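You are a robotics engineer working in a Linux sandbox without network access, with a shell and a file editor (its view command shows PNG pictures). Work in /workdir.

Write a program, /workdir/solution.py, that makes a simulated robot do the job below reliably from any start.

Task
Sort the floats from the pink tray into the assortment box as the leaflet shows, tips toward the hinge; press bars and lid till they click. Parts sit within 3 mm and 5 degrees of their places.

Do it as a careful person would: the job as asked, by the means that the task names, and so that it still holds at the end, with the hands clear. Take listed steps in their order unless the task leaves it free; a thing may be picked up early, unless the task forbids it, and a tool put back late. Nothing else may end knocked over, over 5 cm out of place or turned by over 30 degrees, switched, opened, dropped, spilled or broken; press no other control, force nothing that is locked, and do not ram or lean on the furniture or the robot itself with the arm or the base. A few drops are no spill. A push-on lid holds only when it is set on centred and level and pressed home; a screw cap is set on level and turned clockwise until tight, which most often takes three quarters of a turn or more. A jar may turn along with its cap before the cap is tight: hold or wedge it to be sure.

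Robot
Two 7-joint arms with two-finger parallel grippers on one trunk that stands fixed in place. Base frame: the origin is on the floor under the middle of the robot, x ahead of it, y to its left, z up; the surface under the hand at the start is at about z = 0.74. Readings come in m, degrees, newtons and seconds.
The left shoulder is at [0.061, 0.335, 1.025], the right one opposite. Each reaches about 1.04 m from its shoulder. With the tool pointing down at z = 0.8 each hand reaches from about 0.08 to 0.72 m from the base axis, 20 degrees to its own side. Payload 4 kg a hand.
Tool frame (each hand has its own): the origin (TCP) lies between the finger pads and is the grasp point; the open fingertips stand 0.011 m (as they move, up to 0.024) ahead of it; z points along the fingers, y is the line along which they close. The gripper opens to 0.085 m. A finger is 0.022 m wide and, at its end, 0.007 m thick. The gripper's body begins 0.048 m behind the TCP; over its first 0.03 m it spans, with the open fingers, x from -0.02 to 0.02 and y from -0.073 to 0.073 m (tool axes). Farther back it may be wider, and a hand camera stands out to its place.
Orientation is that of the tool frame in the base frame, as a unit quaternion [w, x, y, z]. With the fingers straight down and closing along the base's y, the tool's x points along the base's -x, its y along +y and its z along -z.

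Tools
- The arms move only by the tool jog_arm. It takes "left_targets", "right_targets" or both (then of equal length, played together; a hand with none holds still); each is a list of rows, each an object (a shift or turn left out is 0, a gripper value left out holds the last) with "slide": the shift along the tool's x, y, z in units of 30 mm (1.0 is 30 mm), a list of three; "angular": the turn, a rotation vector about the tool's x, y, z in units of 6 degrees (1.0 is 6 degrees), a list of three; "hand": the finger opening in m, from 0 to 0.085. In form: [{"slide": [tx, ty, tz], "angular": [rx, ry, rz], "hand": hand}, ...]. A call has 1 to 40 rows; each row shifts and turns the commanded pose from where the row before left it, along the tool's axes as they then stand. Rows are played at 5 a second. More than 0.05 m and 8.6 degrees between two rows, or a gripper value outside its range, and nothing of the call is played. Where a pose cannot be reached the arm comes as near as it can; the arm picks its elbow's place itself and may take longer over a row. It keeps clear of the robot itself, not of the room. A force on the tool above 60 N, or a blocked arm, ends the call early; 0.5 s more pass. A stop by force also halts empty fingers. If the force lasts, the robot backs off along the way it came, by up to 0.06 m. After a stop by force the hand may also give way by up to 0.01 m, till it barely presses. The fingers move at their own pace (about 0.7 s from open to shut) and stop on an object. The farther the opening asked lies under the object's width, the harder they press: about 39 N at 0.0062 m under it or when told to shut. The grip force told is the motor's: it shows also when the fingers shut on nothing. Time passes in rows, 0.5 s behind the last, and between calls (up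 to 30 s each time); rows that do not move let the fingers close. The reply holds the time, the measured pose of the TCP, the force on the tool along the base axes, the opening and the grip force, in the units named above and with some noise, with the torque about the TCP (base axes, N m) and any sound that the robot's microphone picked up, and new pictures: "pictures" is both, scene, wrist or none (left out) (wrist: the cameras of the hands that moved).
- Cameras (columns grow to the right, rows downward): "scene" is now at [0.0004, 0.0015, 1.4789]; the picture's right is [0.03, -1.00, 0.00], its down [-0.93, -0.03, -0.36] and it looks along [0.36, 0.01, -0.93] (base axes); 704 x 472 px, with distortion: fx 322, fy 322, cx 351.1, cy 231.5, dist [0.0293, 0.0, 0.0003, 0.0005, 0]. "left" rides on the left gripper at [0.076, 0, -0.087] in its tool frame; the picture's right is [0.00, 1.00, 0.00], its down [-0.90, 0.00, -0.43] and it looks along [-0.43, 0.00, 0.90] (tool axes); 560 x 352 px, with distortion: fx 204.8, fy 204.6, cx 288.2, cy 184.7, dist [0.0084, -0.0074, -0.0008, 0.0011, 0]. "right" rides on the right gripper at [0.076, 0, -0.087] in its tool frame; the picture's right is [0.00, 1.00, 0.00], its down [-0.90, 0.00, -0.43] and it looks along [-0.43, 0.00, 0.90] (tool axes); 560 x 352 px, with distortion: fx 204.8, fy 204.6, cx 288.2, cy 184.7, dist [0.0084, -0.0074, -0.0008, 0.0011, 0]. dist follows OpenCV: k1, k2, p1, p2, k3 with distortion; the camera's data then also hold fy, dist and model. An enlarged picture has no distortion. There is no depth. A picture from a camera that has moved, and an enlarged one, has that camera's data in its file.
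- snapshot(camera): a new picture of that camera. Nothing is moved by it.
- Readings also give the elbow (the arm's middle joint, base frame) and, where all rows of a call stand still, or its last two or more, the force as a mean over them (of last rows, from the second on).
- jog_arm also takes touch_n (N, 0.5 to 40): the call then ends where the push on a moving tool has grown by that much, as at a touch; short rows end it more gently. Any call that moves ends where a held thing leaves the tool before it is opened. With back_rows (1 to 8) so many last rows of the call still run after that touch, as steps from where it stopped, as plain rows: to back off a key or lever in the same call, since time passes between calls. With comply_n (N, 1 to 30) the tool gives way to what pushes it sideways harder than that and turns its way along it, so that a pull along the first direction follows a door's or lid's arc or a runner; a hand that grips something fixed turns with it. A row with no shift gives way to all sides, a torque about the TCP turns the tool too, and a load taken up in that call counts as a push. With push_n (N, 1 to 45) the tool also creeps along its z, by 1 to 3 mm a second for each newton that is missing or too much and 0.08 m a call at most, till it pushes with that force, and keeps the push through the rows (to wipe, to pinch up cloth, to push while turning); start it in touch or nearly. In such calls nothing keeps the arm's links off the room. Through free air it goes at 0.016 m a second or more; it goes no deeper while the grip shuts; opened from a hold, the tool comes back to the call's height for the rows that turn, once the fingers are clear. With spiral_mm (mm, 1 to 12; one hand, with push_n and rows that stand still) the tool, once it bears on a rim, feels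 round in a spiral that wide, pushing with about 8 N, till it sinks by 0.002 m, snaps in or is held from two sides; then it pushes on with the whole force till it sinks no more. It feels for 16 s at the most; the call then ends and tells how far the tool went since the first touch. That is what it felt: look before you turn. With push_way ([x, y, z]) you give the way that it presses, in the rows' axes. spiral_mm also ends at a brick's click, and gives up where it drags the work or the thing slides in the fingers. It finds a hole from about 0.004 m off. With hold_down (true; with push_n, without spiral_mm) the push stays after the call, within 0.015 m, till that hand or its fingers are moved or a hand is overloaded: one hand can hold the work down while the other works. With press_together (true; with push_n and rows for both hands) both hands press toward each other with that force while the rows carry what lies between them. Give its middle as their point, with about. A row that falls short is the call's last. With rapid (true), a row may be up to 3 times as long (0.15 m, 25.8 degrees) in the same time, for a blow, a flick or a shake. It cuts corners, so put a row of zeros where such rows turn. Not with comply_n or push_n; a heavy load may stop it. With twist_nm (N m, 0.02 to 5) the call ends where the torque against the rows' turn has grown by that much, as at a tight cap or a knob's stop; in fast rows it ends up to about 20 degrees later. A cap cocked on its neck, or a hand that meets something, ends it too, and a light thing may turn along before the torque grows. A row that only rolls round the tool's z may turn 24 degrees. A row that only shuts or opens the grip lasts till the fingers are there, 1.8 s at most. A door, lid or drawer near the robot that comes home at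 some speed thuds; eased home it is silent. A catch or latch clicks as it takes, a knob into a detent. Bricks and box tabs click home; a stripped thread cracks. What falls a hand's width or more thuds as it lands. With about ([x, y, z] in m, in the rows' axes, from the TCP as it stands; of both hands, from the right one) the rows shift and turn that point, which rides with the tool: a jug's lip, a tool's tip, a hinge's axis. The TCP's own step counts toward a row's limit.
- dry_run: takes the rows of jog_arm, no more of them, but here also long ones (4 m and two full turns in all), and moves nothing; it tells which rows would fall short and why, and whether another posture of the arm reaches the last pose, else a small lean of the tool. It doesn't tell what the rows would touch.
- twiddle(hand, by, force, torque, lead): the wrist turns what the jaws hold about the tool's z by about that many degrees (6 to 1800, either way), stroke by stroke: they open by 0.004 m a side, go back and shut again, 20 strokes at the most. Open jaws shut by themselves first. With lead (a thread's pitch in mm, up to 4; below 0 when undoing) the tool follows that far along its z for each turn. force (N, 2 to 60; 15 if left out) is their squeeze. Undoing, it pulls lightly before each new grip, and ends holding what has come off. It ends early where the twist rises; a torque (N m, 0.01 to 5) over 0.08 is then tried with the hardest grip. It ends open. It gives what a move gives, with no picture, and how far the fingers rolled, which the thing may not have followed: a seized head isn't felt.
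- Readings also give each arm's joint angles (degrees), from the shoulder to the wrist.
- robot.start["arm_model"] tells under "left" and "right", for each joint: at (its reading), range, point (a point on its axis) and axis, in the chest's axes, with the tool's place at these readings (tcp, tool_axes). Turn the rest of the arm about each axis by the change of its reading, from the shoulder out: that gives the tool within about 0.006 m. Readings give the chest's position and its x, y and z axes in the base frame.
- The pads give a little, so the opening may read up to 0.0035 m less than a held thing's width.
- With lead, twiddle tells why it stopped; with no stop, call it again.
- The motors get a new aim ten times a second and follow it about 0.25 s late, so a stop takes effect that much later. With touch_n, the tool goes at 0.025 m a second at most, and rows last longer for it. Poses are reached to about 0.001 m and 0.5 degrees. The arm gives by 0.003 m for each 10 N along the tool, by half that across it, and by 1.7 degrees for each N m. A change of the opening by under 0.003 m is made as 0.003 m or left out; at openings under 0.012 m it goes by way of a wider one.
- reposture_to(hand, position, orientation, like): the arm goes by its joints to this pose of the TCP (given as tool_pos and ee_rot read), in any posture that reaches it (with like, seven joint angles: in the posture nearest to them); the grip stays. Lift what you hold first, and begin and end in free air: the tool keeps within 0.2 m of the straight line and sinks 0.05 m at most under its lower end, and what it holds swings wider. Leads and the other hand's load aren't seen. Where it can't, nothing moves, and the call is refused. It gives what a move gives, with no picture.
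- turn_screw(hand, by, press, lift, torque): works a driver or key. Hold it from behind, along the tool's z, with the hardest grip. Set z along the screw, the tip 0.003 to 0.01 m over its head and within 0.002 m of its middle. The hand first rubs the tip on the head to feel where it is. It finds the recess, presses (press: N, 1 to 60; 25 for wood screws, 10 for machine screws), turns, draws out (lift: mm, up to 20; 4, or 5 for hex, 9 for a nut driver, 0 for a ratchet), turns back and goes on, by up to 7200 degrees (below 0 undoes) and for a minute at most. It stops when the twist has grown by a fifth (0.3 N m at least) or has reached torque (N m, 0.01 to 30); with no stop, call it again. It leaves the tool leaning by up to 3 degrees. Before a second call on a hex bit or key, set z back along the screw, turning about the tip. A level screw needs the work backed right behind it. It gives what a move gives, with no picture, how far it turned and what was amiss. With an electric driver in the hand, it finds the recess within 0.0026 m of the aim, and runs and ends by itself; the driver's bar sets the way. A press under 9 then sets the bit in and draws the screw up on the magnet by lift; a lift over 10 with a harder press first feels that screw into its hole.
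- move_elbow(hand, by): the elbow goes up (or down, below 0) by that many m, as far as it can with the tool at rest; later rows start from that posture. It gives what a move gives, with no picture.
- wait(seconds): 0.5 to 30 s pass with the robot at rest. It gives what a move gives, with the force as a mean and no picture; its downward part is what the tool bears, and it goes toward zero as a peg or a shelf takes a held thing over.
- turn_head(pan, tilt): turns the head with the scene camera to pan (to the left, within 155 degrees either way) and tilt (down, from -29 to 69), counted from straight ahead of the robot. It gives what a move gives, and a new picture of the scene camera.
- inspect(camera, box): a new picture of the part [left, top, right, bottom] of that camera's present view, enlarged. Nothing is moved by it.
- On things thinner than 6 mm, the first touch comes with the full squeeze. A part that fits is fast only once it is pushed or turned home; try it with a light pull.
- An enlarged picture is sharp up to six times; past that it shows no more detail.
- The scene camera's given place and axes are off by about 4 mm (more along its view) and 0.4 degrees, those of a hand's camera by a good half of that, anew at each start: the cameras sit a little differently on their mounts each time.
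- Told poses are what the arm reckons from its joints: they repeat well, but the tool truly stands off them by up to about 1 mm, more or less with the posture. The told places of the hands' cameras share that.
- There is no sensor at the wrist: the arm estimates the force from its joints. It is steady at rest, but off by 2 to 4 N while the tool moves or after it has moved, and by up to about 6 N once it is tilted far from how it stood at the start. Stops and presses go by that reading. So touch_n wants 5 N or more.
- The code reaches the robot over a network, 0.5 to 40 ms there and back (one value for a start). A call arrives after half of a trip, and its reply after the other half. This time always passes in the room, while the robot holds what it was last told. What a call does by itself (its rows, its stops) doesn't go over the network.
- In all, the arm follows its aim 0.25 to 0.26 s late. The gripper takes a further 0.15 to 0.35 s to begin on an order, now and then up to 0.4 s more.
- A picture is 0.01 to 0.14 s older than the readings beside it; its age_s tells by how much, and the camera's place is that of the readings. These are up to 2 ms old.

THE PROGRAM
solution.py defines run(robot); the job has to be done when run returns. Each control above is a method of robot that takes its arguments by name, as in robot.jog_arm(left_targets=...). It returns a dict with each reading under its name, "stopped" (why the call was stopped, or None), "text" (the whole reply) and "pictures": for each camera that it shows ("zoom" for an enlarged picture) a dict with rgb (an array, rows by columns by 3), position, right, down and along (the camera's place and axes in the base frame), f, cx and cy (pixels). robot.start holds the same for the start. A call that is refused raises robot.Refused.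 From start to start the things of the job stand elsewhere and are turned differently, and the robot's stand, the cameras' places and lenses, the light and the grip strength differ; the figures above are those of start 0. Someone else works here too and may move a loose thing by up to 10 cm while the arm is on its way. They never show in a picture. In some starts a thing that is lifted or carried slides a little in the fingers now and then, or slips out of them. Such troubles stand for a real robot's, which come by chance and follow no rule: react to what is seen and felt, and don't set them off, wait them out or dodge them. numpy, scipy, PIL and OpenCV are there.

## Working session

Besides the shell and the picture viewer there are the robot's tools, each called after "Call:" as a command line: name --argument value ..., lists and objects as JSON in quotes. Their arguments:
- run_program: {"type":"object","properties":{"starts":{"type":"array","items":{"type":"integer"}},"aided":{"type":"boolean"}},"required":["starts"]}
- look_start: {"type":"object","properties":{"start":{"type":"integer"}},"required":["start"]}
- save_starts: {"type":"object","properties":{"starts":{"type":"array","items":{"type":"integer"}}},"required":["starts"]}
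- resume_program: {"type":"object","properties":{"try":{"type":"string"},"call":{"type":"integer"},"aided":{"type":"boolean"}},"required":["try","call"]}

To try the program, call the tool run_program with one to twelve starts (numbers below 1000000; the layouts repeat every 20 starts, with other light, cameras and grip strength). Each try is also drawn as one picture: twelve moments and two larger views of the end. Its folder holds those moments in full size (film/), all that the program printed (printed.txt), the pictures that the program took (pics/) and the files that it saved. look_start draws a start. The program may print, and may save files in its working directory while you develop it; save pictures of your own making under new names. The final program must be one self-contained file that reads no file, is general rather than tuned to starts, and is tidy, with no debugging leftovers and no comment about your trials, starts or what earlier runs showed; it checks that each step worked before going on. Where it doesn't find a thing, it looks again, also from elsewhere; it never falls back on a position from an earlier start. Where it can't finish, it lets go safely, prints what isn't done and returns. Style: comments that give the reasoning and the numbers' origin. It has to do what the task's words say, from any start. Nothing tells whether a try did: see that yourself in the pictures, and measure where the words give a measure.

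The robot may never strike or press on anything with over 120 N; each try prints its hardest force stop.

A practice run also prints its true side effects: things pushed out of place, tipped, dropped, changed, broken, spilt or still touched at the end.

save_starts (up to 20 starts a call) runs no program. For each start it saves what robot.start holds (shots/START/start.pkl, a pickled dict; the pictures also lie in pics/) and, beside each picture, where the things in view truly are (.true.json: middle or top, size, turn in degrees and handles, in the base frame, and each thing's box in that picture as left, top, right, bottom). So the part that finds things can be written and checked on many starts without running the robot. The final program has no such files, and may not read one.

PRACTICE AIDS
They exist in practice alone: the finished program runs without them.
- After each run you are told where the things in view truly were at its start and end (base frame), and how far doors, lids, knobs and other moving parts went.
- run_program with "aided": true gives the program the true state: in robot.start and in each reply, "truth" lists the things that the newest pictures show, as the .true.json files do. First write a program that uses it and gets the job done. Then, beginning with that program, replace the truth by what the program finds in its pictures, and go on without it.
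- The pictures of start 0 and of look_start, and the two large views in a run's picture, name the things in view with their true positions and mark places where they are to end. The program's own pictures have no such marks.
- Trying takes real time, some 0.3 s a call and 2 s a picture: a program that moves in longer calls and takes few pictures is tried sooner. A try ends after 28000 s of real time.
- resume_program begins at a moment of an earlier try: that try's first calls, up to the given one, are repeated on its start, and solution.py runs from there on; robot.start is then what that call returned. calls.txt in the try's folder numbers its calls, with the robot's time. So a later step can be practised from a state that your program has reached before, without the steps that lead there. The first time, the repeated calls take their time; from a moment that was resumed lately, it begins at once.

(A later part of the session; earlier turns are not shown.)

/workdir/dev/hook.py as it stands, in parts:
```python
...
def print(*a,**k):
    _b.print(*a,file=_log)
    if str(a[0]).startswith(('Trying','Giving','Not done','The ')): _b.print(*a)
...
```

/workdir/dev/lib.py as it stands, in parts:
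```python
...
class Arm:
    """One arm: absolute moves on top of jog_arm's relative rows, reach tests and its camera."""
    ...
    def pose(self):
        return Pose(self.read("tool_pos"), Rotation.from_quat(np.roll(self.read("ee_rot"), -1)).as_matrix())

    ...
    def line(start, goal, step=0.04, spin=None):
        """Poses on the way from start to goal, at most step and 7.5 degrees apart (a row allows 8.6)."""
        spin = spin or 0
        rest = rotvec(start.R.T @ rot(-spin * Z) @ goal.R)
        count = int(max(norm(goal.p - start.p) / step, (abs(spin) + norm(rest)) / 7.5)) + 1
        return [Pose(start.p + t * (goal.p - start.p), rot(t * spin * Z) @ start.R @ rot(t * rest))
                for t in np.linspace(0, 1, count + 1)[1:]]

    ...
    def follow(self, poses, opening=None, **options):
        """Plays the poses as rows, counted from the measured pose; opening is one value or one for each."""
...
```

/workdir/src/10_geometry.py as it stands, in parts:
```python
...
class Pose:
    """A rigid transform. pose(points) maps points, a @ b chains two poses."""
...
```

```bash
cd /workdir && cat src/40_parts.py src/45_box.py dev/hook.py dev/u.py dev/sh.py ed.py mk.sh
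```

```text
# ---------------------------------------------------------------- the parts
# Sizes are measured on the parts. Each frame sits in the part's middle, x along it, z up.
# A part's holds are (place along it in mm, turn of the hand about z), best first; its bite is how far
# the fingertips reach below its top; its squeeze is the opening asked for to hold it.

Thing = namedtuple("Thing", "part pose score")


def best(things):
    return max(things, key=lambda thing: thing.score)


class Block:
    """A cuboid part. One that stands the right way up has a twin, fallen, for when it lies on its side."""

    tilt, squeeze, turns, sure = 0, 0, (0, 180), 0.5

    def __init__(self, name, size, bite, holds, upright=True):
        self.name, self.half, self.bite = name, np.array(size) / 2 * MM, bite * MM
        self.holds = [(sign * along, turn) for along in holds for sign, turn in ((1, 0), (-1, 180))]
        self.surface = wall(corners(*self.half[:2]), (0, self.half[2]))
        # A fallen part is taken well off its middle, which leaves room for the other hand.
        self.fallen = upright and type(self)(name, (size[0], size[2], size[1]), 8, (38, -38), False)

    def edges(self, eye):
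        """The outer outline seen from eye, and the rim of the top face inside that outline."""
        outer, inner, axes, half = [], [], np.eye(3), self.half
        for (a, b, c), i, j in product(((0, 1, 2), (1, 0, 2), (2, 0, 1)), (-1, 1), (-1, 1)):
            middle = i * half[b] * axes[b] + j * half[c] * axes[c]
            ends = middle - half[a] * axes[a], middle + half[a] * axes[a]
            sees_b, sees_c = i * eye[b] > half[b], j * eye[c] > half[c]
            if sees_b != sees_c and abs(unit(eye - middle)[a]) < 0.9:
                outer.append(segment(*ends, i * axes[b] + j * axes[c]))
            elif sees_b and sees_c and c == 2 and j == 1:
                inner.append(segment(*ends, i * axes[b]))
        return outer, inner

    def fit(self, views, guess, spread):
        reaches = [reach for reach in (12, 6, 3, 1.5, 0.8) if reach <= 2 * max(spread[:3])]
        return best(Thing(self, *fit_outline(views, guess, partial(self.outlines, measure), spread, reaches))
                    for measure in self.measures)


class Divider(Block):
    """A blue strip, notched in the middle to cross the other one."""

    measures = (blueness,)

    def outlines(self, measure, eye, reach):
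        return [(joined(self.edges(eye)[0]), measure)]

    def find(self, view, centre, half):
        """Looks for blue streaks about as long as this divider, standing or lying."""
        plan = Plan(view, centre + 0.015 * Z, half, MM)
        mask = cv2.morphologyEx(np.uint8(plan.maps["blue"] > 0.5), cv2.MORPH_CLOSE, plan.disc(7 * MM))
        for points in plan.contours(mask, 100):
            axis = np.linalg.eigh(np.cov(points.T))[1][:, -1]
            if abs(np.ptp(points @ axis) / (2 * self.half[0]) - 1.04) < 0.15:
                rough = level((points.max(0) + points.min(0)) / 2, heading(axis))
                standing = self.fit([view], rough.moved(4 * MM * Z), (6, 6, 3, 0.1, 0.7, 3))
                lying = self.fallen.fit([view], rough.moved(-8 * MM * Z), (6, 6, 6, 4, 2, 3))
                yield best([standing, lying])

    def top_side(self, view, pose):
        """Which way along y a fallen divider's top lies: only the long one has its notch there."""
        blue = blueness(view.sample(pose([[(0, side * y * MM, 0) for y in range(5, 12)] for side in (1, -1)])))
        return 1 if (blue[0].mean() < blue[1].mean()) == (self.name == LONG.name) else -1


class Bar(Block):
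    """A white keeper bar with a 5 mm hole right through it near each end."""

    measures = (brightness, sameness)
    holes = np.array([(-43.75, 0, 6), (43.75, 0, 6)]) * MM

    def outlines(self, measure, eye, reach):
        outer, inner = self.edges(eye)
        details = inner + [hole(c, 2.5 * MM) for c in self.holes if self.fallen]
        return [(joined(outer), measure)] + [(detail, brightness) for detail in details if reach < 2]

    def holes_show(self, view, pose):
        rims = np.array([hole(c, 1.5 * MM).points for c in self.holes])
        dark = np.percentile(view.sample(pose(rims)).min(-1), 30, axis=1)
        face = np.median(view.sample(pose(rims * (0.85, 1, 1))).min(-1), axis=1)
        return np.any(dark < 0.65 * face)

    def find(self, view, centre, half):
        """Looks for bright things wider than the box's thin rims and narrower than tub or leaflet."""
        plan = Plan(view, centre + 0.012 * Z, half, 1.5 * MM)
        grey = cv2.morphologyEx(plan.rgb.min(-1), cv2.MORPH_OPEN, plan.disc(7 * MM))
        ground = cv2.morphologyEx(grey, cv2.MORPH_OPEN, plan.disc(45 * MM))
        plan.maps["bar"] = ramp(grey - ground, 20, 60) * plan.maps["white"]
        pattern = [(x * MM, y * MM, "bar", weight) for y, weight in ((0, 1), (-3, 1), (3, 1), (-15, -0.7), (15, -0.7))
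                   for x in (0, -12, 12, -24, 24, -36, 36, -42, 42, -47, 47)]
        pattern += [(s * x * MM, y * MM, "bar", -0.7) for x in (52, 56, 60, 66) for s in (-1, 1) for y in (-3, 0, 3)]
        for rough in plan.match(pattern, np.arange(0, 180, 3), 0.65, 0.02):
            bar = self.fit([view], rough, (6, 4, 4, 0.5, 5, 4))
            yield bar if self.holes_show(view, bar.pose) else self.fallen.fit([view], bar.pose, (2, 2, 2, 0.5, 3, 2))

    def top_side(self, view, pose):
        return 1


class Float:
    """A kind of float: a turned body with coloured bands; its x points to the tip."""

    turns, sure = (0,), 0.58

    def __init__(self, name, profile, bands, belly, tilt):
        s, r = np.array(profile, float).T
        self.name, self.belly, self.tilt = name, belly * MM, tilt
        self.radius, self.half = r.max() * MM, np.array([s[-1], r.max(), r.max()]) * MM
        # Held at the belly, a little below its widest line; 3 mm of squeeze give about 20 N.
        self.holds = [(belly, 180), (belly, 0)]
        self.bite, self.squeeze = self.radius + 3.5 * MM, 2 * self.radius - 3 * MM
        run = np.r_[0, np.cumsum(np.hypot(np.diff(s), np.diff(r)))]
        s, r = (np.interp(np.arange(0.4, run[-1], 0.9), run, a) for a in (s, r))
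        self.s, self.r = s * MM, r * MM
        self.normal = unit(np.c_[-np.gradient(r), np.gradient(s)])
        self.colour = np.array([next(c for end, c in bands if v < end) for v in s])
        self.surface = np.concatenate([np.outer(self.s, X)[::4] + np.outer(self.r, way)[::4] for way in (-Y, Z, Y)])

    def skin(self, eye):
        """Points on the side that faces eye and just beyond its outline, with their colours and signs."""
        sight = unit(eye)
        facing = unit(sight * (0, 1, 1))
        cosine = -self.normal[:, 0] * sight[0] / (self.normal[:, 1] * (facing @ sight))
        limb, points, names, signs = np.arccos(np.clip(cosine, -1, 1)), [], [], []
        for share, lift, sign in ((0.3, 0, 1), (1, -0.6 * MM, 1), (1, 0.7 * MM, -1), (1, 1.8 * MM, -0.5)):
            keep = np.abs(cosine) < 1 if share == 1 else cosine < 0.7
            for angle in (share * limb[:, None], -share * limb[:, None]):
                radial = np.cos(angle) * facing + np.sin(angle) * np.cross(X, facing)
                s, r = (np.c_[self.s, self.r] + lift * self.normal).T
                points.append((s[:, None] * X + r[:, None] * radial)[keep])
                names.append(self.colour[keep])
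                signs.append(np.full(keep.sum(), sign))
        return np.concatenate(points), np.concatenate(names), np.concatenate(signs)

    def likeness(self, view, poses):
        """For each pose, how well the colours fit inside the outline and end at it: 1 at best."""
        points, names, signs = self.skin(poses[0].inv()(view.pose.p))
        maps = colours(view.sample(np.array([pose(points) for pose in poses])))
        # White and black also occur round a float, in the box and in shadows, so they count inside only.
        signs = np.where(np.isin(names, ("white", "black")), np.maximum(signs, 0), signs)
        return sum(maps[name] @ (signs * (names == name)) for name in set(names)) / (signs > 0).sum()

    def fit(self, views, guess, spread):
        """Climbs from guess to the best likeness; spread as in fit_outline, but rolling changes nothing."""
        spread, random = np.multiply(spread, (1, 1, 1, 0, 1, 1)), np.random.default_rng(0)
        mean, scatter = np.zeros(6), np.eye(6)
        for _ in range(9):
            trials = np.r_[[mean], random.multivariate_normal(mean, scatter, 70)]
            poses = [nudged(guess, trial * spread) for trial in trials]
            scores = np.mean([self.likeness(view, poses) for view in views], 0)
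            elite = trials[np.argsort(scores - 0.004 * (trials ** 2).sum(1))[-12:]]
            scatter = 0.7 * (elite - mean).T @ (elite - mean) / len(elite) + 0.15 * scatter
            mean = elite.mean(0)
        return Thing(self, nudged(guess, mean * spread), scores.max())

    def lying(self, place, floor):
        """Its pose at rest on a floor of that height: on the belly, the tip a little raised."""
        belly = level(place(self.belly * X), place.yaw).at_height(floor + self.radius)
        return belly.turned(-self.tilt * Y) @ Pose(-self.belly * X)

    def spot(self, plan):
        order = sorted(range(1, len(self.s) - 1, 3), key=lambda k: abs(self.s[k] - self.belly - 6 * MM))
        pattern = [(self.s[k], side * (share * self.r[k] + out), self.colour[k], weight)
                   for share, out, weight in ((0.55, 0, 1), (1.2, 2.5 * MM, -0.5)) for k in order for side in (-1, 1)
                   if weight > 0 or self.colour[k] in ("red", "yellow")]
        return plan.match(pattern, np.arange(0, 360, 6), 0.42, 0.012, 12)


# Profile as (place, radius) and bands as (end, colour) in mm; then the belly's place and the tilt at rest.
FLOATS = [
    Float("wooden float", [(-32.6, 0), (-31.5, 2.3), (-29, 3.7), (-22.5, 5.1), (-2.5, 7.3), (2.5, 7.6), (6.5, 7.3),
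                           (10, 6), (13, 4.2), (15.3, 1.6), (31.6, 1.6), (32.6, 0)],
          [(-1, "tan"), (5.8, "yellow"), (17.5, "red"), (22.3, "yellow"), (99, "red")], 2.5, 4),
    Float("pink float", [(-32, 0), (-31, 2.3), (-27, 4.3), (-22, 5.6), (-18.5, 6.2), (7, 6.2), (11, 5.4), (14, 3.8),
                         (15.8, 1.6), (31, 1.6), (32, 0)],
          [(-18.7, "black"), (18.2, "red"), (22.2, "yellow"), (99, "red")], -4, 0),
    Float("lime float", [(-25.6, 0), (-24.5, 2.2), (-20, 4.6), (-15, 6), (-10, 6.6), (-5, 6.7), (0, 6.2), (5, 4.9),
                         (8.5, 3), (10, 1.6), (24.6, 1.5), (25.6, 0)],
          [(-15, "white"), (10, "yellow"), (12.7, "white"), (18.7, "yellow"), (99, "red")], -6, 4),
    Float("orange float", [(-23.2, 0), (-22, 1.8), (-16, 5), (-11, 7), (-6, 8.2), (-2.5, 8.5), (2, 7.8), (6, 5.6),
                           (9, 1.6), (22.2, 1.6), (23.2, 0)],
          [(11.2, "red"), (14.5, "yellow"), (99, "red")], -2.5, 7),
]
# The dividers are held beside the notch; a bar no deeper than lets the fingertips pass over the floats.
LONG = Divider("long divider", (229, 3, 27), 12, (30, 60))
SHORT = Divider("short divider", (169, 3, 27), 12, (22, 44))
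BAR = Bar("keeper bar", (100, 12, 12), 6.7, (0, -15, 15, -30, 30))


def find_floats(view, centre, half):
    """The floats round centre. Of two fits that share much of their length only the better one counts."""
    plan, found = Plan(view, centre + 0.01 * Z, half, MM), []
    fits = [kind.fit([view], kind.lying(place, centre[2] + 3 * MM), (2, 1.5, 0, 0, 0, 4))
            for kind in FLOATS for place in kind.spot(plan)]

    def spine(thing):
        return thing.pose(thing.part.s[::4, None] * X)

    for thing in sorted(fits, key=lambda fit: -fit.score):
        shared = [np.mean(norm(spine(thing)[:, None] - spine(other)).min(1) < 5 * MM) for other in found]
        if max(shared, default=0) < 0.35:
            found.append(thing)
    return found


def find_blocks(view, centre, half):
    return [thing for part in (LONG, SHORT, BAR) for thing in part.find(view, centre, half)]


# ---------------------------------------------------------------- box, tray and surroundings
# The box's frame lies in the middle of its floor, x along the hinge, y toward it.

FLOOR = TABLE + 2.8 * MM
BOX_HALF, RIM = np.array([117.5, 88]) * MM, 31.5 * MM
# The four sections in the order of FLOATS, as the leaflet and the printed labels have them.
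SECTIONS = np.array([(-58.25, 43.25, 0), (58.25, 43.25, 0), (-58.25, -43.25, 0), (58.25, -43.25, 0)]) * MM
LABELS = SECTIONS + np.array([0, 34.3, 1.4]) * MM
LABEL_EDGES = [rectangle(centre, 25 * MM, 5.5 * MM, 5 * MM) for centre in LABELS]

# Where the parts belong, in the leaflet's order. Cradles lie 31 mm apart; a float's butt is at the end stop.
Place = namedtuple("Place", "part pose")
CRADLES = [Place(kind, kind.lying(level((section[0] + x * MM, y * MM, 0), 90), 0))
           for kind, section, y in zip(FLOATS, SECTIONS, (37.6, 37.6, -45.1, -44.8)) for x in (-31, 0, 31)]
KEEPERS = [Place(BAR, Pose(section + np.array([0, 17.8, 19]) * MM)) for section in SECTIONS]
PLACES = [Place(LONG, Pose(LONG.half[2] * Z)), Place(SHORT, level(SHORT.half[2] * Z, 90))] + CRADLES + KEEPERS

LID_LENGTH, LID_OPEN = 0.178, 135


def lid_pose(angle):
    """The lid in the box's frame; it reaches from the hinge along its -y."""
    return Pose((0, 90.5 * MM, 32 * MM), rot(-angle * X))


BOX_POINTS = np.concatenate([wall(corners(*BOX_HALF), np.linspace(0, RIM, 4))]
                            + [keeper.pose(pin * X + corners(2 * MM, 2 * MM, [MM]))
                               for keeper in KEEPERS for pin in Bar.holes])
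LID_POINTS = lid_pose(LID_OPEN)(list(product(np.linspace(-0.119, 0.119, 35), np.linspace(-LID_LENGTH, 0, 26),
                                             (0, 7 * MM))))

TRAY_HALF, TRAY_RIM, TRAY_FLOOR = np.array([0.149, 0.135]), TABLE + 15 * MM, TABLE + 4 * MM


def spot_box(view, centre, half):
    """Rough poses of the box, from the pattern of its four coloured labels."""
    plan = Plan(view, centre + 4 * MM * Z, half, 2 * MM)
    plan.maps = {name: cv2.dilate(m, plan.disc(6 * MM)) for name, m in plan.maps.items()}
    pattern = [(*(label[:2] + np.array([x, y]) * MM), colour, weight)
               for label, colour in zip(LABELS[[2, 0, 1, 3]], ("yellow", "tan", "red", "red"))
               for x, y, weight in [(x, y, 1) for x in (0, -11, 11, -23, 23) for y in (-4, 4)]
               + [(x, y, -1) for x, y in ((-33, 0), (33, 0), (-15, -14), (15, -14), (-15, 14), (15, 14))]]
    return [pose.at_height(FLOOR) for pose in plan.match(pattern, np.arange(0, 360, 2), 0.35, 0.02, 3)]


def fit_box(view, guess):
    """The box by its labels' edges. The score counts the labels that fit; hand or glare may hide some."""
    def fit(edges, start, spread, reaches):
        return fit_outline([view], start, lambda *_: [(edges, colourfulness)], spread, reaches)

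    pose, _ = fit(joined(LABEL_EDGES), guess, (5, 5, 0.7, 0.2, 0.2, 2), (5, 2.5, 1.2, 0.8))
    shares = np.array([fit(edges, pose, np.zeros(6), [1.5])[1] for edges in LABEL_EDGES])
    return Thing(None, level(pose.p, pose.yaw).at_height(FLOOR), ramp(shares, 0.45, 0.9).sum())


def find_tray(view, centre, half):
    """The tray's pose at the height of its rim, or None."""
    plan = Plan(view, centre + (TRAY_RIM - TABLE) * Z, half, 3 * MM)
    mask = cv2.morphologyEx(np.uint8(plan.maps["magenta"] > 0.3), cv2.MORPH_CLOSE, plan.disc(0.02))
    for points in plan.contours(mask, 250):
        middle, size, angle = cv2.minAreaRect(np.float32(points[:, :2]))
        rough = level((*middle, TRAY_RIM), angle + 90 * (size[0] < size[1]))
        pose, share = fit_outline([view], rough, lambda *_: [(rectangle(0 * Z, *TRAY_HALF), pinkness)],
                                  (20, 20, 2, 0.1, 0.1, 8), (25, 12, 6))
        if share > 0.45:
            return level(pose.p, pose.yaw).at_height(TRAY_RIM)
    return None


def find_tall(view, centre, half):
    """The outlines of large pale things on the green table, as walls of the white tub's height."""
    plan = Plan(view, centre, half, 6 * MM)
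    rgb = cv2.blur(plan.rgb, (3, 3)) + 1
    green, lit = 1 - rgb[..., 0] / rgb[..., 1], rgb[..., 1] > 50
    pale = lit & (green < np.percentile(green[lit], 80) / 2) & (np.ptp(rgb, axis=-1) < rgb.max(-1) / 4)
    mask = cv2.morphologyEx(np.uint8(pale), cv2.MORPH_OPEN, plan.disc(0.045))
    return [points + z * Z for points in plan.contours(mask, 20) for z in np.linspace(0, 0.1, 9)]


def within(frame, half, point):
    return bool(np.all(np.abs(frame.inv()(point)[:2]) < half))


import pickle as _pk, sys as _sys, time as _time, builtins as _b
_n=[0]; _truth=[None]; _J=[None]; _log=open('log.txt','w',buffering=1); _t0=_time.time()
def print(*a,**k):
    _b.print(*a,file=_log)
    if str(a[0]).startswith(('Trying','Giving','Not done','The ')): _b.print(*a)
np.set_printoptions(suppress=True,precision=1,linewidth=170)
def P(p): return '(%s|%s)'%(' '.join('%.1f'%v for v in p.p/MM),' '.join('%.1f'%v for v in rotvec(p.R)))
def T(t): return '%s%s %s %.2f'%(t.part.name if t.part else 'box','' if getattr(t.part,'fallen',1) else '*',P(t.pose),t.score)
def dump(name,view,**kw):
    _n[0]+=1; name='v%03d_%s'%(_n[0],name); view.name=name
    d=dict(png=cv2.imencode('.png',view.rgb.astype(np.uint8))[1],told=(view.pose.p,view.pose.R),pose=(view.pose.p,view.pose.R),focal=view.focal,centre=view.centre,truth=_truth[0])
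    if hasattr(view,'tool'): kw['tool']=view.tool
    if _J[0].bench.box: kw['box']=_J[0].bench.box
    for k,v in kw.items(): d[k]=('P',v.p,v.R) if isinstance(v,Pose) else v
    _pk.dump(d,open(name+'.pkl','wb')); print('  view',name)
_calls=[0]
class _R:
    def __init__(s,r): s.r=r; s.start=r.start; s.Refused=r.Refused
    def __getattr__(s,k):
        def f(**a):
            _calls[0]+=1; r=getattr(s.r,k)(**a)
            if r.get('truth') and r.get('pictures'): _truth[0]=r['truth']
            if k=='inspect' and a['camera']=='scene': dump('scene',View(r['pictures']['zoom']))
            return r
        return f
_jog=Arm.jog
def _j(self,rows,**o):
    try: return _jog(self,rows,**o)
    finally:
        r=self.reply
        print('   jog#%d'%_calls[0],self.side[0],len(rows),o or '','t%.0f'%r['t'],self.pose.p/MM,'y%.0f'%self.pose.yaw,'w%.1f'%(self.width/MM),'g%.0f'%self.read('finger_force'),'F',self.read('contact_force'),(r.get('stopped') or '').replace('the force on the tool changed by as much as was asked; the commanded pose now lies on the row\'s line, as far along as the tool got','touch'),r.get('heard') or '')
Arm.jog=_j
_look=Arm.look
def _l(self,pts):
    v=_look(self,pts); dump(_sys._getframe(1).f_code.co_name,v,held=self.held if self.part else None,part=self.part and self.part.name,width=self.width); return v
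Arm.look=_l
def _wrap(owner,name,after,before=None):
    f=owner[name] if isinstance(owner,dict) else getattr(owner,name)
    def g(*a,**k):
        s=before(*a) if before else None
        r=f(*a,**k)
        if after: after(r,s,*a)
        return r
    if isinstance(owner,dict): owner[name]=g
    else: setattr(owner,name,g)
def _true(t):
    c=[q for q in _truth[0] or [] if (t.part.name if t.part else 'box') in q['name']]
    if not c: return ''
    q=min(c,key=lambda q:norm(np.array(q['centre'])-t.pose.p)); return 'err %s %.0f'%((t.pose.p-q['centre'])/MM,wrap(t.pose.yaw-q['yaw'],180))
def _fit(r,s,*a):
    c=_sys._getframe(2).f_code.co_name
    if c in('pick','measure_load'): print('  fit',c,T(r),'d',P(a[2].inv()@r.pose),_true(r))
    if c=='check_box':
        e=a[2].inv()@r.pose; x=''
        if _truth[0] and any(r.part.name in q['name'] for q in _truth[0]) and any('box' in q['name'] for q in _truth[0]):
            b=[q for q in _truth[0] if 'box' in q['name']][0]; q=min([q for q in _truth[0] if r.part.name in q['name']],key=lambda q:norm(np.array(q['centre'])-r.pose.p))
            x='true '+P((level((*b['centre'][:2],FLOOR),_J[0].bench.box.yaw)@_J[0].bench.box.inv()@a[2]).inv()@level(q['centre'],q['yaw']))
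        print('   chk',r.part.name,P(e),'%.2f'%r.score,x)
_wrap(Float,'fit',_fit); _wrap(Block,'fit',_fit)
_wrap(globals(),'fit_box',lambda r,s,*a:print('  fit_box',T(r),_true(r)))
_wrap(globals(),'find_tray',lambda r,s,*a:print('  tray',r and P(r)))
_wrap(Arm,'calibrate',lambda r,s,a:print('  calib',a.side,'%.2f'%r[0],P(MOUNT.inv()@r[1])))
_wrap(Bench,'note',lambda r,s,b,things,*a:[print('   seen','+' if any(t is q for q in r) else '-',T(t),_true(t)) for t in things if t.score>.42])
_wrap(Bench,'plan_grasp',lambda r,s,b,a,t:_sys._getframe(2).f_code.co_name=='pick' and print('  grasp',r and (P(r.tool),round(r.opening/MM),r.firm,round(r.cost,1))))
_wrap(Job,'press',lambda r,s,*a:print('  press',r[0],'%.1f'%(r[1]/MM)))
_wrap(Job,'measure_load',lambda r,s,j,a:print('  load',P(a.held),'change',P(s.inv()@a.held)),lambda j,a:a.held)
for _k in ('install','close_lid','return_tray','draw_tray','clear_tray','hand_over','shift_to_open','find_box','insert','check_box'):
    _wrap(Job,_k,None,lambda j,*a,_k=_k:print('==' if _k in('install','close_lid','return_tray') else ' -',_k,*[('%d %s'%(PLACES.index(x),x.part.name) if isinstance(x,Place) else x/MM if isinstance(x,np.ndarray) else '') for x in a],'#%d real %.0f'%(_calls[0],_time.time()-_t0)))
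_init=Job.__init__
def _i(self,robot): _J[0]=self; _init(self,_R(robot))
Job.__init__=_i
import sys;sys.tracebacklimit=-3 if 0 else 3
import sys,pickle,glob,re,time
sys.path.insert(0,'/workdir/dev')
from lib import *
np.set_printoptions(suppress=True,precision=2,linewidth=170)
def load(f):
    d=pickle.load(open(f,'rb')); v=View.__new__(View)
    if 'png' in d: d['rgb']=cv2.imdecode(d.pop('png'),1)
    v.rgb=d.pop('rgb').astype(np.float32); v.told=Pose(*d.pop('told')); v.pose=Pose(*d.pop('pose')); v.size=np.array(v.rgb.shape[1::-1])
    for k,x in d.items(): setattr(v,k,Pose(*x[1:]) if isinstance(x,tuple) and len(x)==3 and isinstance(x[0],str) and x[0]=='P' else x)
    if '/007_' in f:
        v.centre=v.centre-0.5
        if hasattr(v,'tool'):
            v.mount=Pose(np.array([75.75,0,-87])*MM,rot([-19.99,-19.99,88.36])); v.tool=Pose(v.tool.p,v.told.R@v.mount.R.T); v.told=v.pose=v.tool@v.mount
    if re.search(r'/0(09|10|11|12)_',f) and hasattr(v,'tool') and v.pose.p[2]<1.3: v.pose=v.pose@Pose(np.array([0,.38,-1.93])*MM)
    return v
def num(f): return int(re.search(r'start(\d+)',f).group(1))
def files(p): return sorted(glob.glob('/workdir/runs/'+p),key=lambda f:(num(f),f))
def sheet(ims,cols,sc=1,out='a',names=None):
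    ims=[np.clip(i,0,255).astype(np.uint8) for i in ims]; ims=[np.dstack([i]*3) if i.ndim==2 else i for i in ims]
    h=max(i.shape[0] for i in ims);w=max(i.shape[1] for i in ims);o=[]
    for n,i in enumerate(ims):
        c=np.zeros((h,w,3),np.uint8);c[:i.shape[0],:i.shape[1]]=i
        c=cv2.resize(c,None,fx=sc,fy=sc,interpolation=cv2.INTER_CUBIC if sc>1 else cv2.INTER_AREA)
        if names: cv2.putText(c,str(names[n]),(3,13),0,0.5,(0,255,255),1)
        o.append(c)
    while len(o)%cols:o.append(o[0]*0)
    cv2.imwrite('/workdir/pics/%s.png'%out,np.vstack([np.hstack(o[r:r+cols]) for r in range(0,len(o),cols)])[...,::-1])
def draw(im,v,pts,col=(0,255,0),closed=True,dots=False):
    q=np.round(np.clip(v.project(pts),-5000,5000)*16).astype(np.int32)
    if dots:
        for a in q: cv2.circle(im,tuple(int(k) for k in a),12,col,-1,cv2.LINE_AA,4)
    else: cv2.polylines(im,[q],closed,col,1,cv2.LINE_AA,4)
def big(v,s):
    import copy; w=copy.copy(v); w.focal=v.focal*s; w.centre=(v.centre+.5)*s-.5
    return cv2.resize(v.rgb.astype(np.uint8),None,fx=s,fy=s,interpolation=cv2.INTER_CUBIC),w
def L(run,n): return load(glob.glob('/workdir/runs/%s/v%03d_*.pkl'%(run,n))[0])
def P(p): return '(%s|%s)'%(' '.join('%.1f'%v for v in p.p/MM),' '.join('%.1f'%v for v in rotvec(p.R)))
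def show(v,things,s=1.5):
    im,w=big(v,s)
    for (part,pose,*_),col in zip(things,[(0,255,0),(255,255,0),(0,255,255)]*20):
        if isinstance(part,Block):
            for e in part.edges(pose.inv()(v.pose.p))[0]: draw(im,w,pose(e.points),col,dots=True)
        else:
            p,n,sg=part.skin(pose.inv()(v.pose.p)); draw(im,w,pose(p[sg==-1]),col,dots=True)
    return im
from u import *
# sh.py run cols scale names...
fs=[f for n in sys.argv[4:] for f in files(sys.argv[1]+'/'+n+'.pkl')]
sheet([load(f).rgb for f in fs],int(sys.argv[2]),float(sys.argv[3]),'a',['%d %s'%(num(f),f.split('/')[-1][:-4]) for f in fs])
def sub(p,*pairs):
    p='/workdir/'+p; s=open(p).read()
    for a,b in zip(pairs[::2],pairs[1::2]):
        assert s.count(a)==1,(s.count(a),a)
        s=s.replace(a,b)
    open(p,'w').write(s)
def cut(p,a,b,new):
    p='/workdir/'+p; s=open(p).read(); assert s.count(a)==1,(s.count(a),a); i=s.index(a); j=s.index(b,i+1) if b else len(s)
    open(p,'w').write(s[:i]+new+s[j:])
#!/bin/bash
# mk.sh [extra files]: build solution.py from src plus extras
cd /workdir; cat src/*.py > dev/lib.py; cat src/*.py "$@" > solution.py; python3 -m py_compile solution.py
```

```bash
cd /workdir && sed -n 1,140p runs/014_start0/log.txt | cut -c1-190
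```

```text
   jog#1 l 40  t9 [ 333.1  460.  1081.2] y-113 w85.3 g0 F [-0.4  1.6  0.3]  
   jog#2 l 3  t10 [ 330.1  460.  1079.5] y-120 w85.3 g0 F [-0.6  2.5 -0.4]  
   jog#3 l 1  t10 [ 330.1  460.  1079.5] y-120 w85.3 g0 F [-0.6  2.6 -0.5]  
  view v001_calibrate
  calib left 1.00 (0.1 0.1 1.9|-0.0 -0.3 -0.1)
   jog#5 r 14  t14 [ 329.4 -460.3 1080.8] y120 w85.3 g0 F [ 1.6  0.2 -0.4]  
   jog#6 r 1  t14 [ 330.2 -460.1 1079.6] y120 w85.3 g0 F [0.2 1.  0. ]  
  view v002_calibrate
  calib right 1.00 (0.5 -1.4 -1.3|0.1 0.0 -0.4)
 - find_box #7 real 10
  view v003_scene
  view v004_scene
  view v005_scene
  fit_box box (371.1 92.9 742.8|0.0 0.0 -88.4) 4.00 err [ -5.9  -1.1 -14.2] -0
  fit_box box (371.3 76.0 742.8|0.0 0.0 -88.3) 0.22 err [ -5.7 -18.  -14.2] -0
  fit_box box (370.3 110.6 742.8|0.0 0.0 -88.3) 0.00 err [ -6.7  16.6 -14.2] -0
  fit_box box (371.1 92.8 742.8|0.0 0.0 -88.4) 2.22 err [ -5.9  -1.2 -14.2] -0
  fit_box box (412.7 392.9 742.8|-0.0 -0.0 -130.2) 0.00 err [ 35.7 298.9 -14.2] -42
  fit_box box (693.2 570.0 742.8|0.0 0.0 161.3) 0.00 err [316.2 476.  -14.2] 69
   jog#12 r 17  t20 [420.   94.5 871.8] y-178 w85.3 g0 F [ 1.5 -0.5  0.4]  
   jog#13 r 1  t21 [421.5  94.3 873. ] y-178 w85.3 g0 F [ 0.1  0.2 -0.7]  
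  view v006_view_box
  fit_box box (370.2 94.1 742.8|0.0 0.0 -88.1) 0.00 err [ -6.8   0.1 -14.2] -0
  fit_box box (378.5 94.4 742.8|0.0 0.0 -88.1) 4.00 err [  1.5   0.4 -14.2] -0
  fit_box box (377.9 112.1 742.8|0.0 0.0 -88.1) 0.25 err [  0.9  18.1 -14.2] -0
  fit_box box (379.3 69.9 742.8|0.0 0.0 -88.1) 0.00 err [  2.3 -24.1 -14.2] -0
  tray None
   seen + long divider (426.5 -95.0 756.1|-1.3 0.0 -179.8) 0.67 err [ 4.5  0.  -4.9] 0
   seen + short divider (426.2 -135.1 754.8|1.9 -0.1 179.9) 0.81 err [ 4.2 -0.1 -6.2] -0
   seen + keeper bar (487.9 -243.3 750.4|-0.5 0.1 -0.3) 0.96 err [87.9 90.7  4.4] -4
   seen + keeper bar (488.8 -193.7 749.5|-0.3 0.0 -0.2) 0.85 err [ 88.8 140.3   3.5] -4
   seen + keeper bar (298.5 -208.8 753.4|0.5 -0.2 140.8) 1.00 err [-101.5  125.2    7.4] -43
  tray (442.3 365.8 755.0|0.0 0.0 179.8)
  tray None
   seen + long divider (425.8 -94.8 757.0|-1.0 0.0 -179.9) 0.66 err [ 3.8  0.2 -4. ] 0
   seen + short divider (427.0 -135.5 753.6|2.3 -0.1 179.9) 0.81 err [ 5.  -0.5 -7.4] -0
   seen + keeper bar (397.4 -329.4 748.7|-0.7 1.2 3.0) 0.92 err [-2.6  4.6  2.7] -1
   seen + keeper bar (487.9 -193.4 750.8|-0.3 0.3 -0.4) 0.83 err [ 87.9 140.6   4.8] -4
   seen + keeper bar (487.6 -243.2 750.8|-0.4 0.2 -0.4) 0.93 err [87.6 90.8  4.8] -4
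   seen + keeper bar (298.5 -208.7 753.5|0.5 -0.2 140.8) 0.99 err [-101.5  125.3    7.5] -43
== install 0 long divider #14 real 20
   jog#15 r 39  t32 [424.9 -94.3 887.7] y-90 w85.3 g0 F [ 0.5  1.6 -0.9]  
   jog#16 r 1  t33 [425.7 -94.3 886.6] y-90 w85.3 g0 F [-0.1  1.2 -0.3]  
  view v007_peer
   jog#18 r 30  t40 [ 327.7 -459.5 1081.7] y119 w85.3 g0 F [ 0.3  0.1 -0.9]  
   jog#19 r 1  t41 [ 330.3 -459.3 1080.3] y120 w85.3 g0 F [ 0.   0.4 -1.5]  
  view v008_scene
  view v009_scene
  view v010_scene
   seen + long divider (426.7 -95.0 756.1|-1.4 0.0 -179.8) 0.68 err [ 4.7  0.  -4.9] 0
   seen + short divider (426.2 -135.1 754.6|2.1 -0.1 180.0) 0.80 err [ 4.2 -0.1 -6.4] -0
   seen + keeper bar (488.1 -243.5 750.0|-0.5 -0.1 -0.2) 0.94 err [88.1 90.5  4. ] -4
   seen + keeper bar (489.0 -193.8 749.3|-0.2 0.1 -0.3) 0.84 err [ 89.  140.2   3.3] -4
   seen + keeper bar (298.5 -208.8 753.3|0.4 -0.2 140.8) 1.00 err [-101.5  125.2    7.3] -43
   seen + long divider (425.6 -94.7 757.1|-0.9 0.0 -179.8) 0.64 err [ 3.6  0.3 -3.9] 0
   seen + short divider (426.8 -135.4 754.0|2.3 -0.1 179.9) 0.81 err [ 4.8 -0.4 -7. ] -0
   seen + keeper bar (397.6 -329.6 748.5|-0.8 1.2 3.0) 0.93 err [-2.4  4.4  2.5] -1
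   seen + keeper bar (488.2 -193.6 750.4|-0.3 0.3 -0.4) 0.82 err [ 88.2 140.4   4.4] -4
   seen + keeper bar (488.1 -243.5 750.0|-0.4 0.0 -0.3) 0.94 err [88.1 90.5  4. ] -4
   seen + keeper bar (298.3 -208.7 753.7|0.4 -0.1 140.8) 0.99 err [-101.7  125.3    7.7] -43
   jog#24 r 13  t48 [423.9 -96.4 884. ] y90 w85.3 g0 F [ 0.5 -1.3 -0.2]  
   jog#25 r 1  t48 [426.1 -95.3 887.6] y90 w85.3 g0 F [ 0.   0.3 -0.9]  
  view v011_peer
   seen + long divider (422.6 -95.3 762.3|-0.2 -0.1 180.0) 0.97 err [ 0.6 -0.3  1.3] -0
   seen + short divider (422.6 -135.5 761.9|0.1 0.0 -180.0) 0.95 err [ 0.6 -0.5  0.9] 0
  grasp ('(30.0 0.0 25.5|180.0 0.0 0.0)', 15, True, 0.0)
   jog#27 r 15  t52 [392.7 -95.3 823. ] y180 w14.3 g0 F [ 1.2  1.1 -0.5]  
   jog#28 r 1  t53 [392.9 -95.5 821.9] y180 w14.3 g0 F [1.1 0.4 0.2]  
  view v012_pick
  fit pick long divider (422.7 -95.3 762.4|-0.2 -0.3 180.0) 0.81 d (-0.1 -0.0 0.2|-0.2 0.0 -0.0) err [ 0.7 -0.3  1.4] -0
  fit pick long divider (422.8 -95.3 762.4|0.2 0.3 -179.8) 0.55 d (-0.1 -0.0 0.0|0.0 0.0 0.3) err [ 0.8 -0.3  1.4] 0
   jog#30 r 12 {'touch_n': 6} t56 [392.6 -95.5 788.5] y-180 w14.3 g0 F [0.5 0.1 1.2]  
   jog#31 r 1  t57 [392.6 -95.6 788.6] y-180 w2.7 g34 F [ 0.8 -0.1  1.3]  
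   jog#32 r 1  t58 [392.6 -95.5 788.6] y-180 w2.7 g34 F [0.7 0.  1.3]  
   jog#33 r 5  t59 [392.5 -95.8 824.2] y-180 w2.7 g34 F [ 0.2 -0.4 -2.8]  
 - insert  0 long divider #33 real 53
   jog#34 r 1  t60 [392.4 -95.7 829.3] y-180 w2.7 g34 F [ 0.4  0.5 -3. ]  
   jog#35 r 14  t64 [377.1 124.9 830.3] y92 w2.7 g34 F [ 1.6 -0.3 -1.5]  
   jog#36 r 1  t64 [378.4 123.9 828.7] y92 w2.7 g34 F [ 0.3  0.5 -0.4]  
  view v013_insert
  fit_box box (378.1 94.1 742.8|0.0 0.0 -88.1) 2.18 err [  1.1   0.1 -14.2] -0
  view v014_measure_load
  fit measure_load long divider (379.2 94.3 802.4|0.2 0.0 91.8) 0.58 d (0.4 0.1 -0.0|-0.0 0.1 0.0) err [0.2 0.3 0.4] -0
  load (-29.7 -0.1 26.3|180.0 0.1 -0.0) change (0.4 0.1 -0.0|-0.0 0.1 0.0)
   jog#39 r 1  t65 [376.5 124.4 828.8] y92 w2.7 g33 F [ 1.3 -0.3 -0.8]  
   jog#40 r 3 {'touch_n': 6} t66 [377.7 124.1 819.3] y92 w2.7 g34 F [ 1.1 -0.2  1.1]  
   jog#41 r 19 {'touch_n': 6} t70 [377.7 124.3 783.7] y92 w2.7 g34 F [ 0.1 -0.1  5.2]  
   jog#42 r 1  t72 [377.5 124.3 783.6] y92 w6.1 g0 F [0.7 0.6 0.5]  
   jog#43 r 5  t74 [377.5 124.2 816.4] y92 w6.5 g0 F [ 0.   0.6 -1.8]  
   jog#44 r 1  t74 [377.7 123.9 818.9] y92 w6.5 g0 F [ 0.7  0.5 -2.3]  
   jog#45 r 3  t76 [377.8  94.3 820.1] y92 w0.0 g29 F [ 1.9  0.8 -0.5]  
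   jog#46 r 1  t76 [377.5  94.6 820.8] y92 w0.0 g29 F [ 1.2  1.2 -0.7]  
   jog#47 r 17 {'touch_n': 6} t80 [378.1  94.3 793.9] y92 w0.0 g29 F [ 1.2 -0.2  2. ] stopped in row 17 (right hand): touch 
   jog#48 r 6 {'push_n': 12} t82 [378.4  94.4 793.7] y92 w0.0 g29 F [-1.2 -2.7 11. ]  
   jog#49 r 6  t84 [378.1  94.1 818.6] y92 w0.0 g29 F [ 2.1  1.2 -2.2]  
   jog#50 r 1  t84 [378.   93.6 824.1] y92 w0.0 g29 F [ 0.3  0.2 -2.4]  
  press False -0.1
 - check_box 0 long divider #50 real 84
   jog#51 r 14  t88 [428.3  96.8 873.1] y-178 w0.0 g29 F [ 0.7  0.5 -0.8]  
   jog#52 r 1  t88 [428.3  95.5 872.7] y-178 w0.0 g29 F [ 0.6  1.  -1.2]  
  view v015_view_box
  fit_box box (379.2 94.0 742.8|0.0 0.0 -87.7) 4.00 err [  1.2  -0.  -14.2] 0
   chk long divider (-0.6 0.3 0.0|0.0 0.0 0.0) 0.60 true (0.0 0.0 0.7|0.0 0.0 -0.3)
== install 1 short divider #53 real 88
   jog#54 r 39  t97 [ 421.  -134.9  890.9] y-90 w0.0 g29 F [ 0.1  1.  -1. ]  
   jog#55 r 1  t98 [ 422.4 -135.1  891.9] y-90 w0.0 g29 F [ 0.5  1.2 -1.7]  
  view v016_peer
   seen + keeper bar* (496.4 -194.5 748.4|2.6 6.0 0.3) 0.79 err [ 96.4 139.5   2.4] -4
   jog#57 r 31  t105 [ 332.6 -460.9 1080.9] y120 w0.0 g30 F [ 1.6  0.5 -0.4]  
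   jog#58 r 1  t105 [ 330.2 -460.  1080. ] y120 w0.0 g29 F [ 0.8  0.1 -1.2]  
  view v017_scene
  view v018_scene
  view v019_scene
   seen - long divider (382.2 95.9 751.1|-0.5 0.5 91.5) 0.51 err [ 4.2  1.9 -5.9] -0
   seen + short divider (426.8 -135.9 753.8|-2.3 0.1 -179.9) 0.76 err [ 4.8  0.1 -7.2] 0
   seen + keeper bar (488.9 -194.1 749.3|-0.2 0.1 -0.3) 0.82 err [ 88.9 139.9   3.3] -4
   seen + keeper bar (488.3 -243.7 750.2|-0.4 0.2 -0.2) 0.94 err [88.3 90.3  4.2] -4
   seen + keeper bar (298.8 -209.3 752.9|0.5 -0.2 140.9) 1.00 err [-101.2  124.7    6.9] -43
   seen + short divider (427.0 -135.9 753.8|-2.3 0.0 -179.9) 0.80 err [ 5.   0.1 -7.2] 0
   seen + keeper bar (397.8 -329.7 748.1|-0.7 1.1 3.1) 0.94 err [-2.2  4.3  2.1] -1
   seen + keeper bar (487.8 -193.7 751.1|-0.1 0.3 -0.4) 0.81 err [ 87.8 140.3   5.1] -4
   seen + keeper bar (488.2 -243.7 750.4|-0.5 0.2 -0.3) 0.94 err [88.2 90.3  4.4] -4
   seen + keeper bar (298.5 -209.2 753.4|0.6 -0.2 140.9) 1.00 err [-101.5  124.8    7.4] -43
   jog#63 r 12  t113 [ 426.5 -136.2  883.2] y90 w0.0 g29 F [-0.2  0.4 -0.8]  
   jog#64 r 1  t113 [ 427.4 -136.3  884.4] y90 w0.0 g29 F [-0.1  0.4 -1.2]  
  view v020_peer
   seen + short divider (422.5 -135.6 762.4|0.1 0.1 -180.0) 0.94 err [0.5 0.4 1.4] 0
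   seen + keeper bar (488.4 -197.2 751.4|-0.7 -1.8 1.0) 0.90 err [ 88.4 136.8   5.4] -3
   seen + keeper bar* (285.8 -209.2 748.4|4.3 0.7 138.3) 0.51 err [-114.2  124.8    2.4] -46
  grasp ('(22.0 0.0 25.5|180.0 0.0 0.0)', 15, True, 0.0)
   jog#66 r 15  t117 [ 400.4 -136.   823.5] y-180 w15.0 g0 F [ 1.3  0.1 -0.6]  
   jog#67 r 1  t118 [ 400.3 -136.   822.3] y-180 w15.0 g0 F [ 1.   0.  -0.5]  
  view v021_pick
  fit pick short divider (422.6 -135.6 762.4|0.1 -0.4 180.0) 0.76 d (-0.1 0.0 -0.0|-0.2 -0.1 -0.0) err [0.6 0.4 1.4] -0
  fit pick short divider (422.8 -135.3 762.4|-0.1 0.4 -179.7) 0.63 d (-0.2 -0.3 0.0|0.0 -0.0 0.3) err [0.8 0.7 1.4] 0
   jog#69 r 12 {'touch_n': 6} t121 [ 400.5 -136.   787.5] y180 w15.0 g0 F [0.7 0.2 1.3]  
   jog#70 r 1  t122 [ 400.3 -135.8  787.8] y180 w2.7 g34 F [ 0.1  0.7 -0.3]  
   jog#71 r 1  t123 [ 400.3 -135.8  787.8] y180 w2.7 g33 F [ 0.2  0.7 -0.3]  
   jog#72 r 5  t124 [ 400.6 -135.4  823. ] y180 w2.7 g34 F [ 0.7  0.1 -1.9]  
 - insert  1 short divider #72 real 125
```

```bash
cd /workdir && sed -n 141,165p runs/014_start0/log.txt | cut -c1-190; cd dev && python3 sh.py 014_start0 3 0.7 'v007*' 'v011*' 'v016*' 'v020*' 'v012*' 'v014*'; grep -n "" ../runs/014_start0/calls.txt | sed -n 72,80p | cut -c1-300
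```

```text
   jog#73 r 1  t125 [ 400.5 -136.2  847.4] y180 w2.7 g34 F [ 0.5  0.5 -2.5]  
   jog#74 r 8  t127 [383.8 -42.9 846.2] y-179 w2.7 g34 F [ 1.  -0.3 -0.5]  
   jog#75 r 4  t127 [385.  -41.7 846.5] y-180 w2.7 g34 F [ 0.6  0.3 -0.7]  
   jog#76 r 4  t128 [386.4 -40.6 846.5] y-180 w2.7 g34 F [ 0.   0.3 -1.1]  
   jog#77 r 4  t129 [387.  -39.6 846.6] y180 w2.7 g34 F [-0.6  0.1 -0.6]  
Trying again: the right arm does not reach [0.4 0.1 0.8].
== install 1 short divider #77 real 131
 - insert  1 short divider #77 real 131
   jog#78 r 6  t130 [388.  -38.5 847.6] y180 w2.7 g34 F [-0.2  0.6 -0.8]  
   jog#79 r 4  t130 [389.1 -37.7 847.7] y179 w2.7 g34 F [-0.4  0.3 -2.1]  
   jog#80 r 4  t131 [389.9 -36.9 847.3] y179 w2.7 g34 F [ 0.3  0.2 -1.6]  
   jog#81 r 4  t132 [391.  -35.6 847.5] y179 w2.7 g33 F [ 0.3 -0.3 -0.8]  
Trying again: the right arm does not reach [0.4 0.1 0.8].
== install 1 short divider #81 real 135
 - insert  1 short divider #81 real 135
   jog#82 r 6  t132 [391.8 -34.7 847.1] y179 w2.7 g34 F [-0.1  0.3 -0.7]  
   jog#83 r 4  t133 [392.9 -33.4 847.3] y178 w2.7 g34 F [ 0.4 -0.7 -0.8]  
   jog#84 r 4  t134 [393.8 -33.9 848.2] y178 w2.7 g33 F [-0.1 -0.4 -0.4]  
   jog#85 r 4  t135 [394.8 -32.4 848.3] y178 w2.7 g33 F [-0.5  0.1 -1. ]  
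Trying again: the right arm does not reach [0.4 0.1 0.8].
== install 1 short divider #85 real 138
 - insert  1 short divider #85 real 138
   jog#86 r 1  t135 [394.9 -32.6 865. ] y178 w2.7 g34 F [ 0.7  0.9 -2.5]  
   jog#87 r 7  t136 [394.4 -29.6 865.4] y178 w2.7 g33 F [ 0.3 -0.3 -1.7]  
   jog#88 r 4  t137 [394.6 -28.5 864.9] y178 w2.7 g34 F [ 0.3 -0.9 -1.7]  
72:72 124.3 s jog_arm
73:73 125.1 s jog_arm
74:74 126.7 s jog_arm
75:75 127.4 s jog_arm
76:76 128.1 s jog_arm
77:77 128.9 s jog_arm
78:78 129.6 s jog_arm
79:79 130.3 s jog_arm
80:80 131.1 s jog_arm
```

View /workdir/pics/a.png

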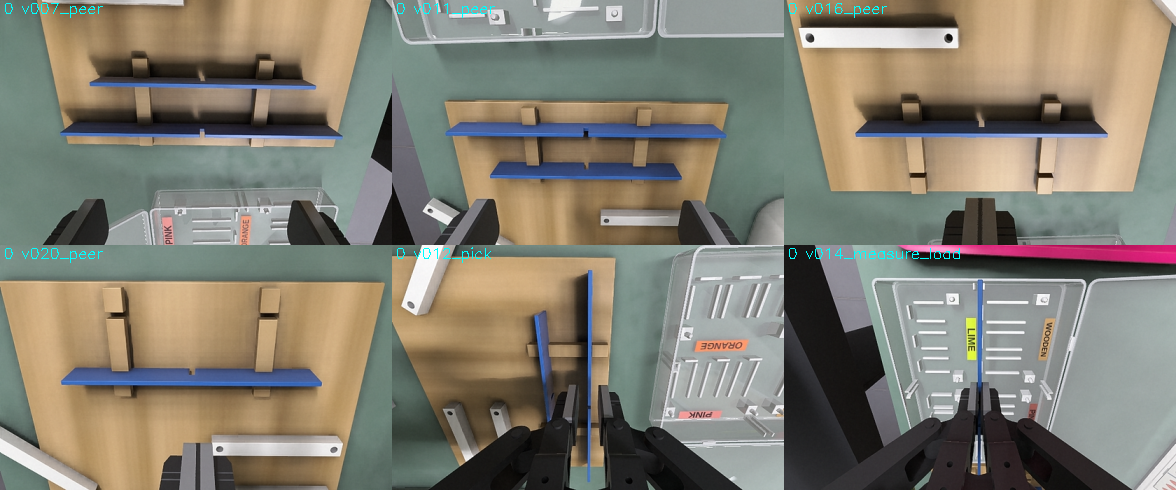

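```bash
cd /workdir && cat > dev/t1.py <<'E'

def run(robot):
    a=Arm.__new__(Arm); a.robot=robot; a.side='right'; a.reply=robot.start; a.part=None; a.heard=''
    print(robot.start['text'][-900:])
    a.follow(a.line(a.pose,Pose((.4,.094,.847),a.pose.R)))
    print(a.reply['text'])
    rows=[{"slide":[0,0.13/.03,0]}]
    print(robot.dry_run(right_targets=rows)['text'])
E
./mk.sh dev/t1.py; ls runs | tail -4
```

```text
013_start2
013_start4
014_start0
014_start2
```

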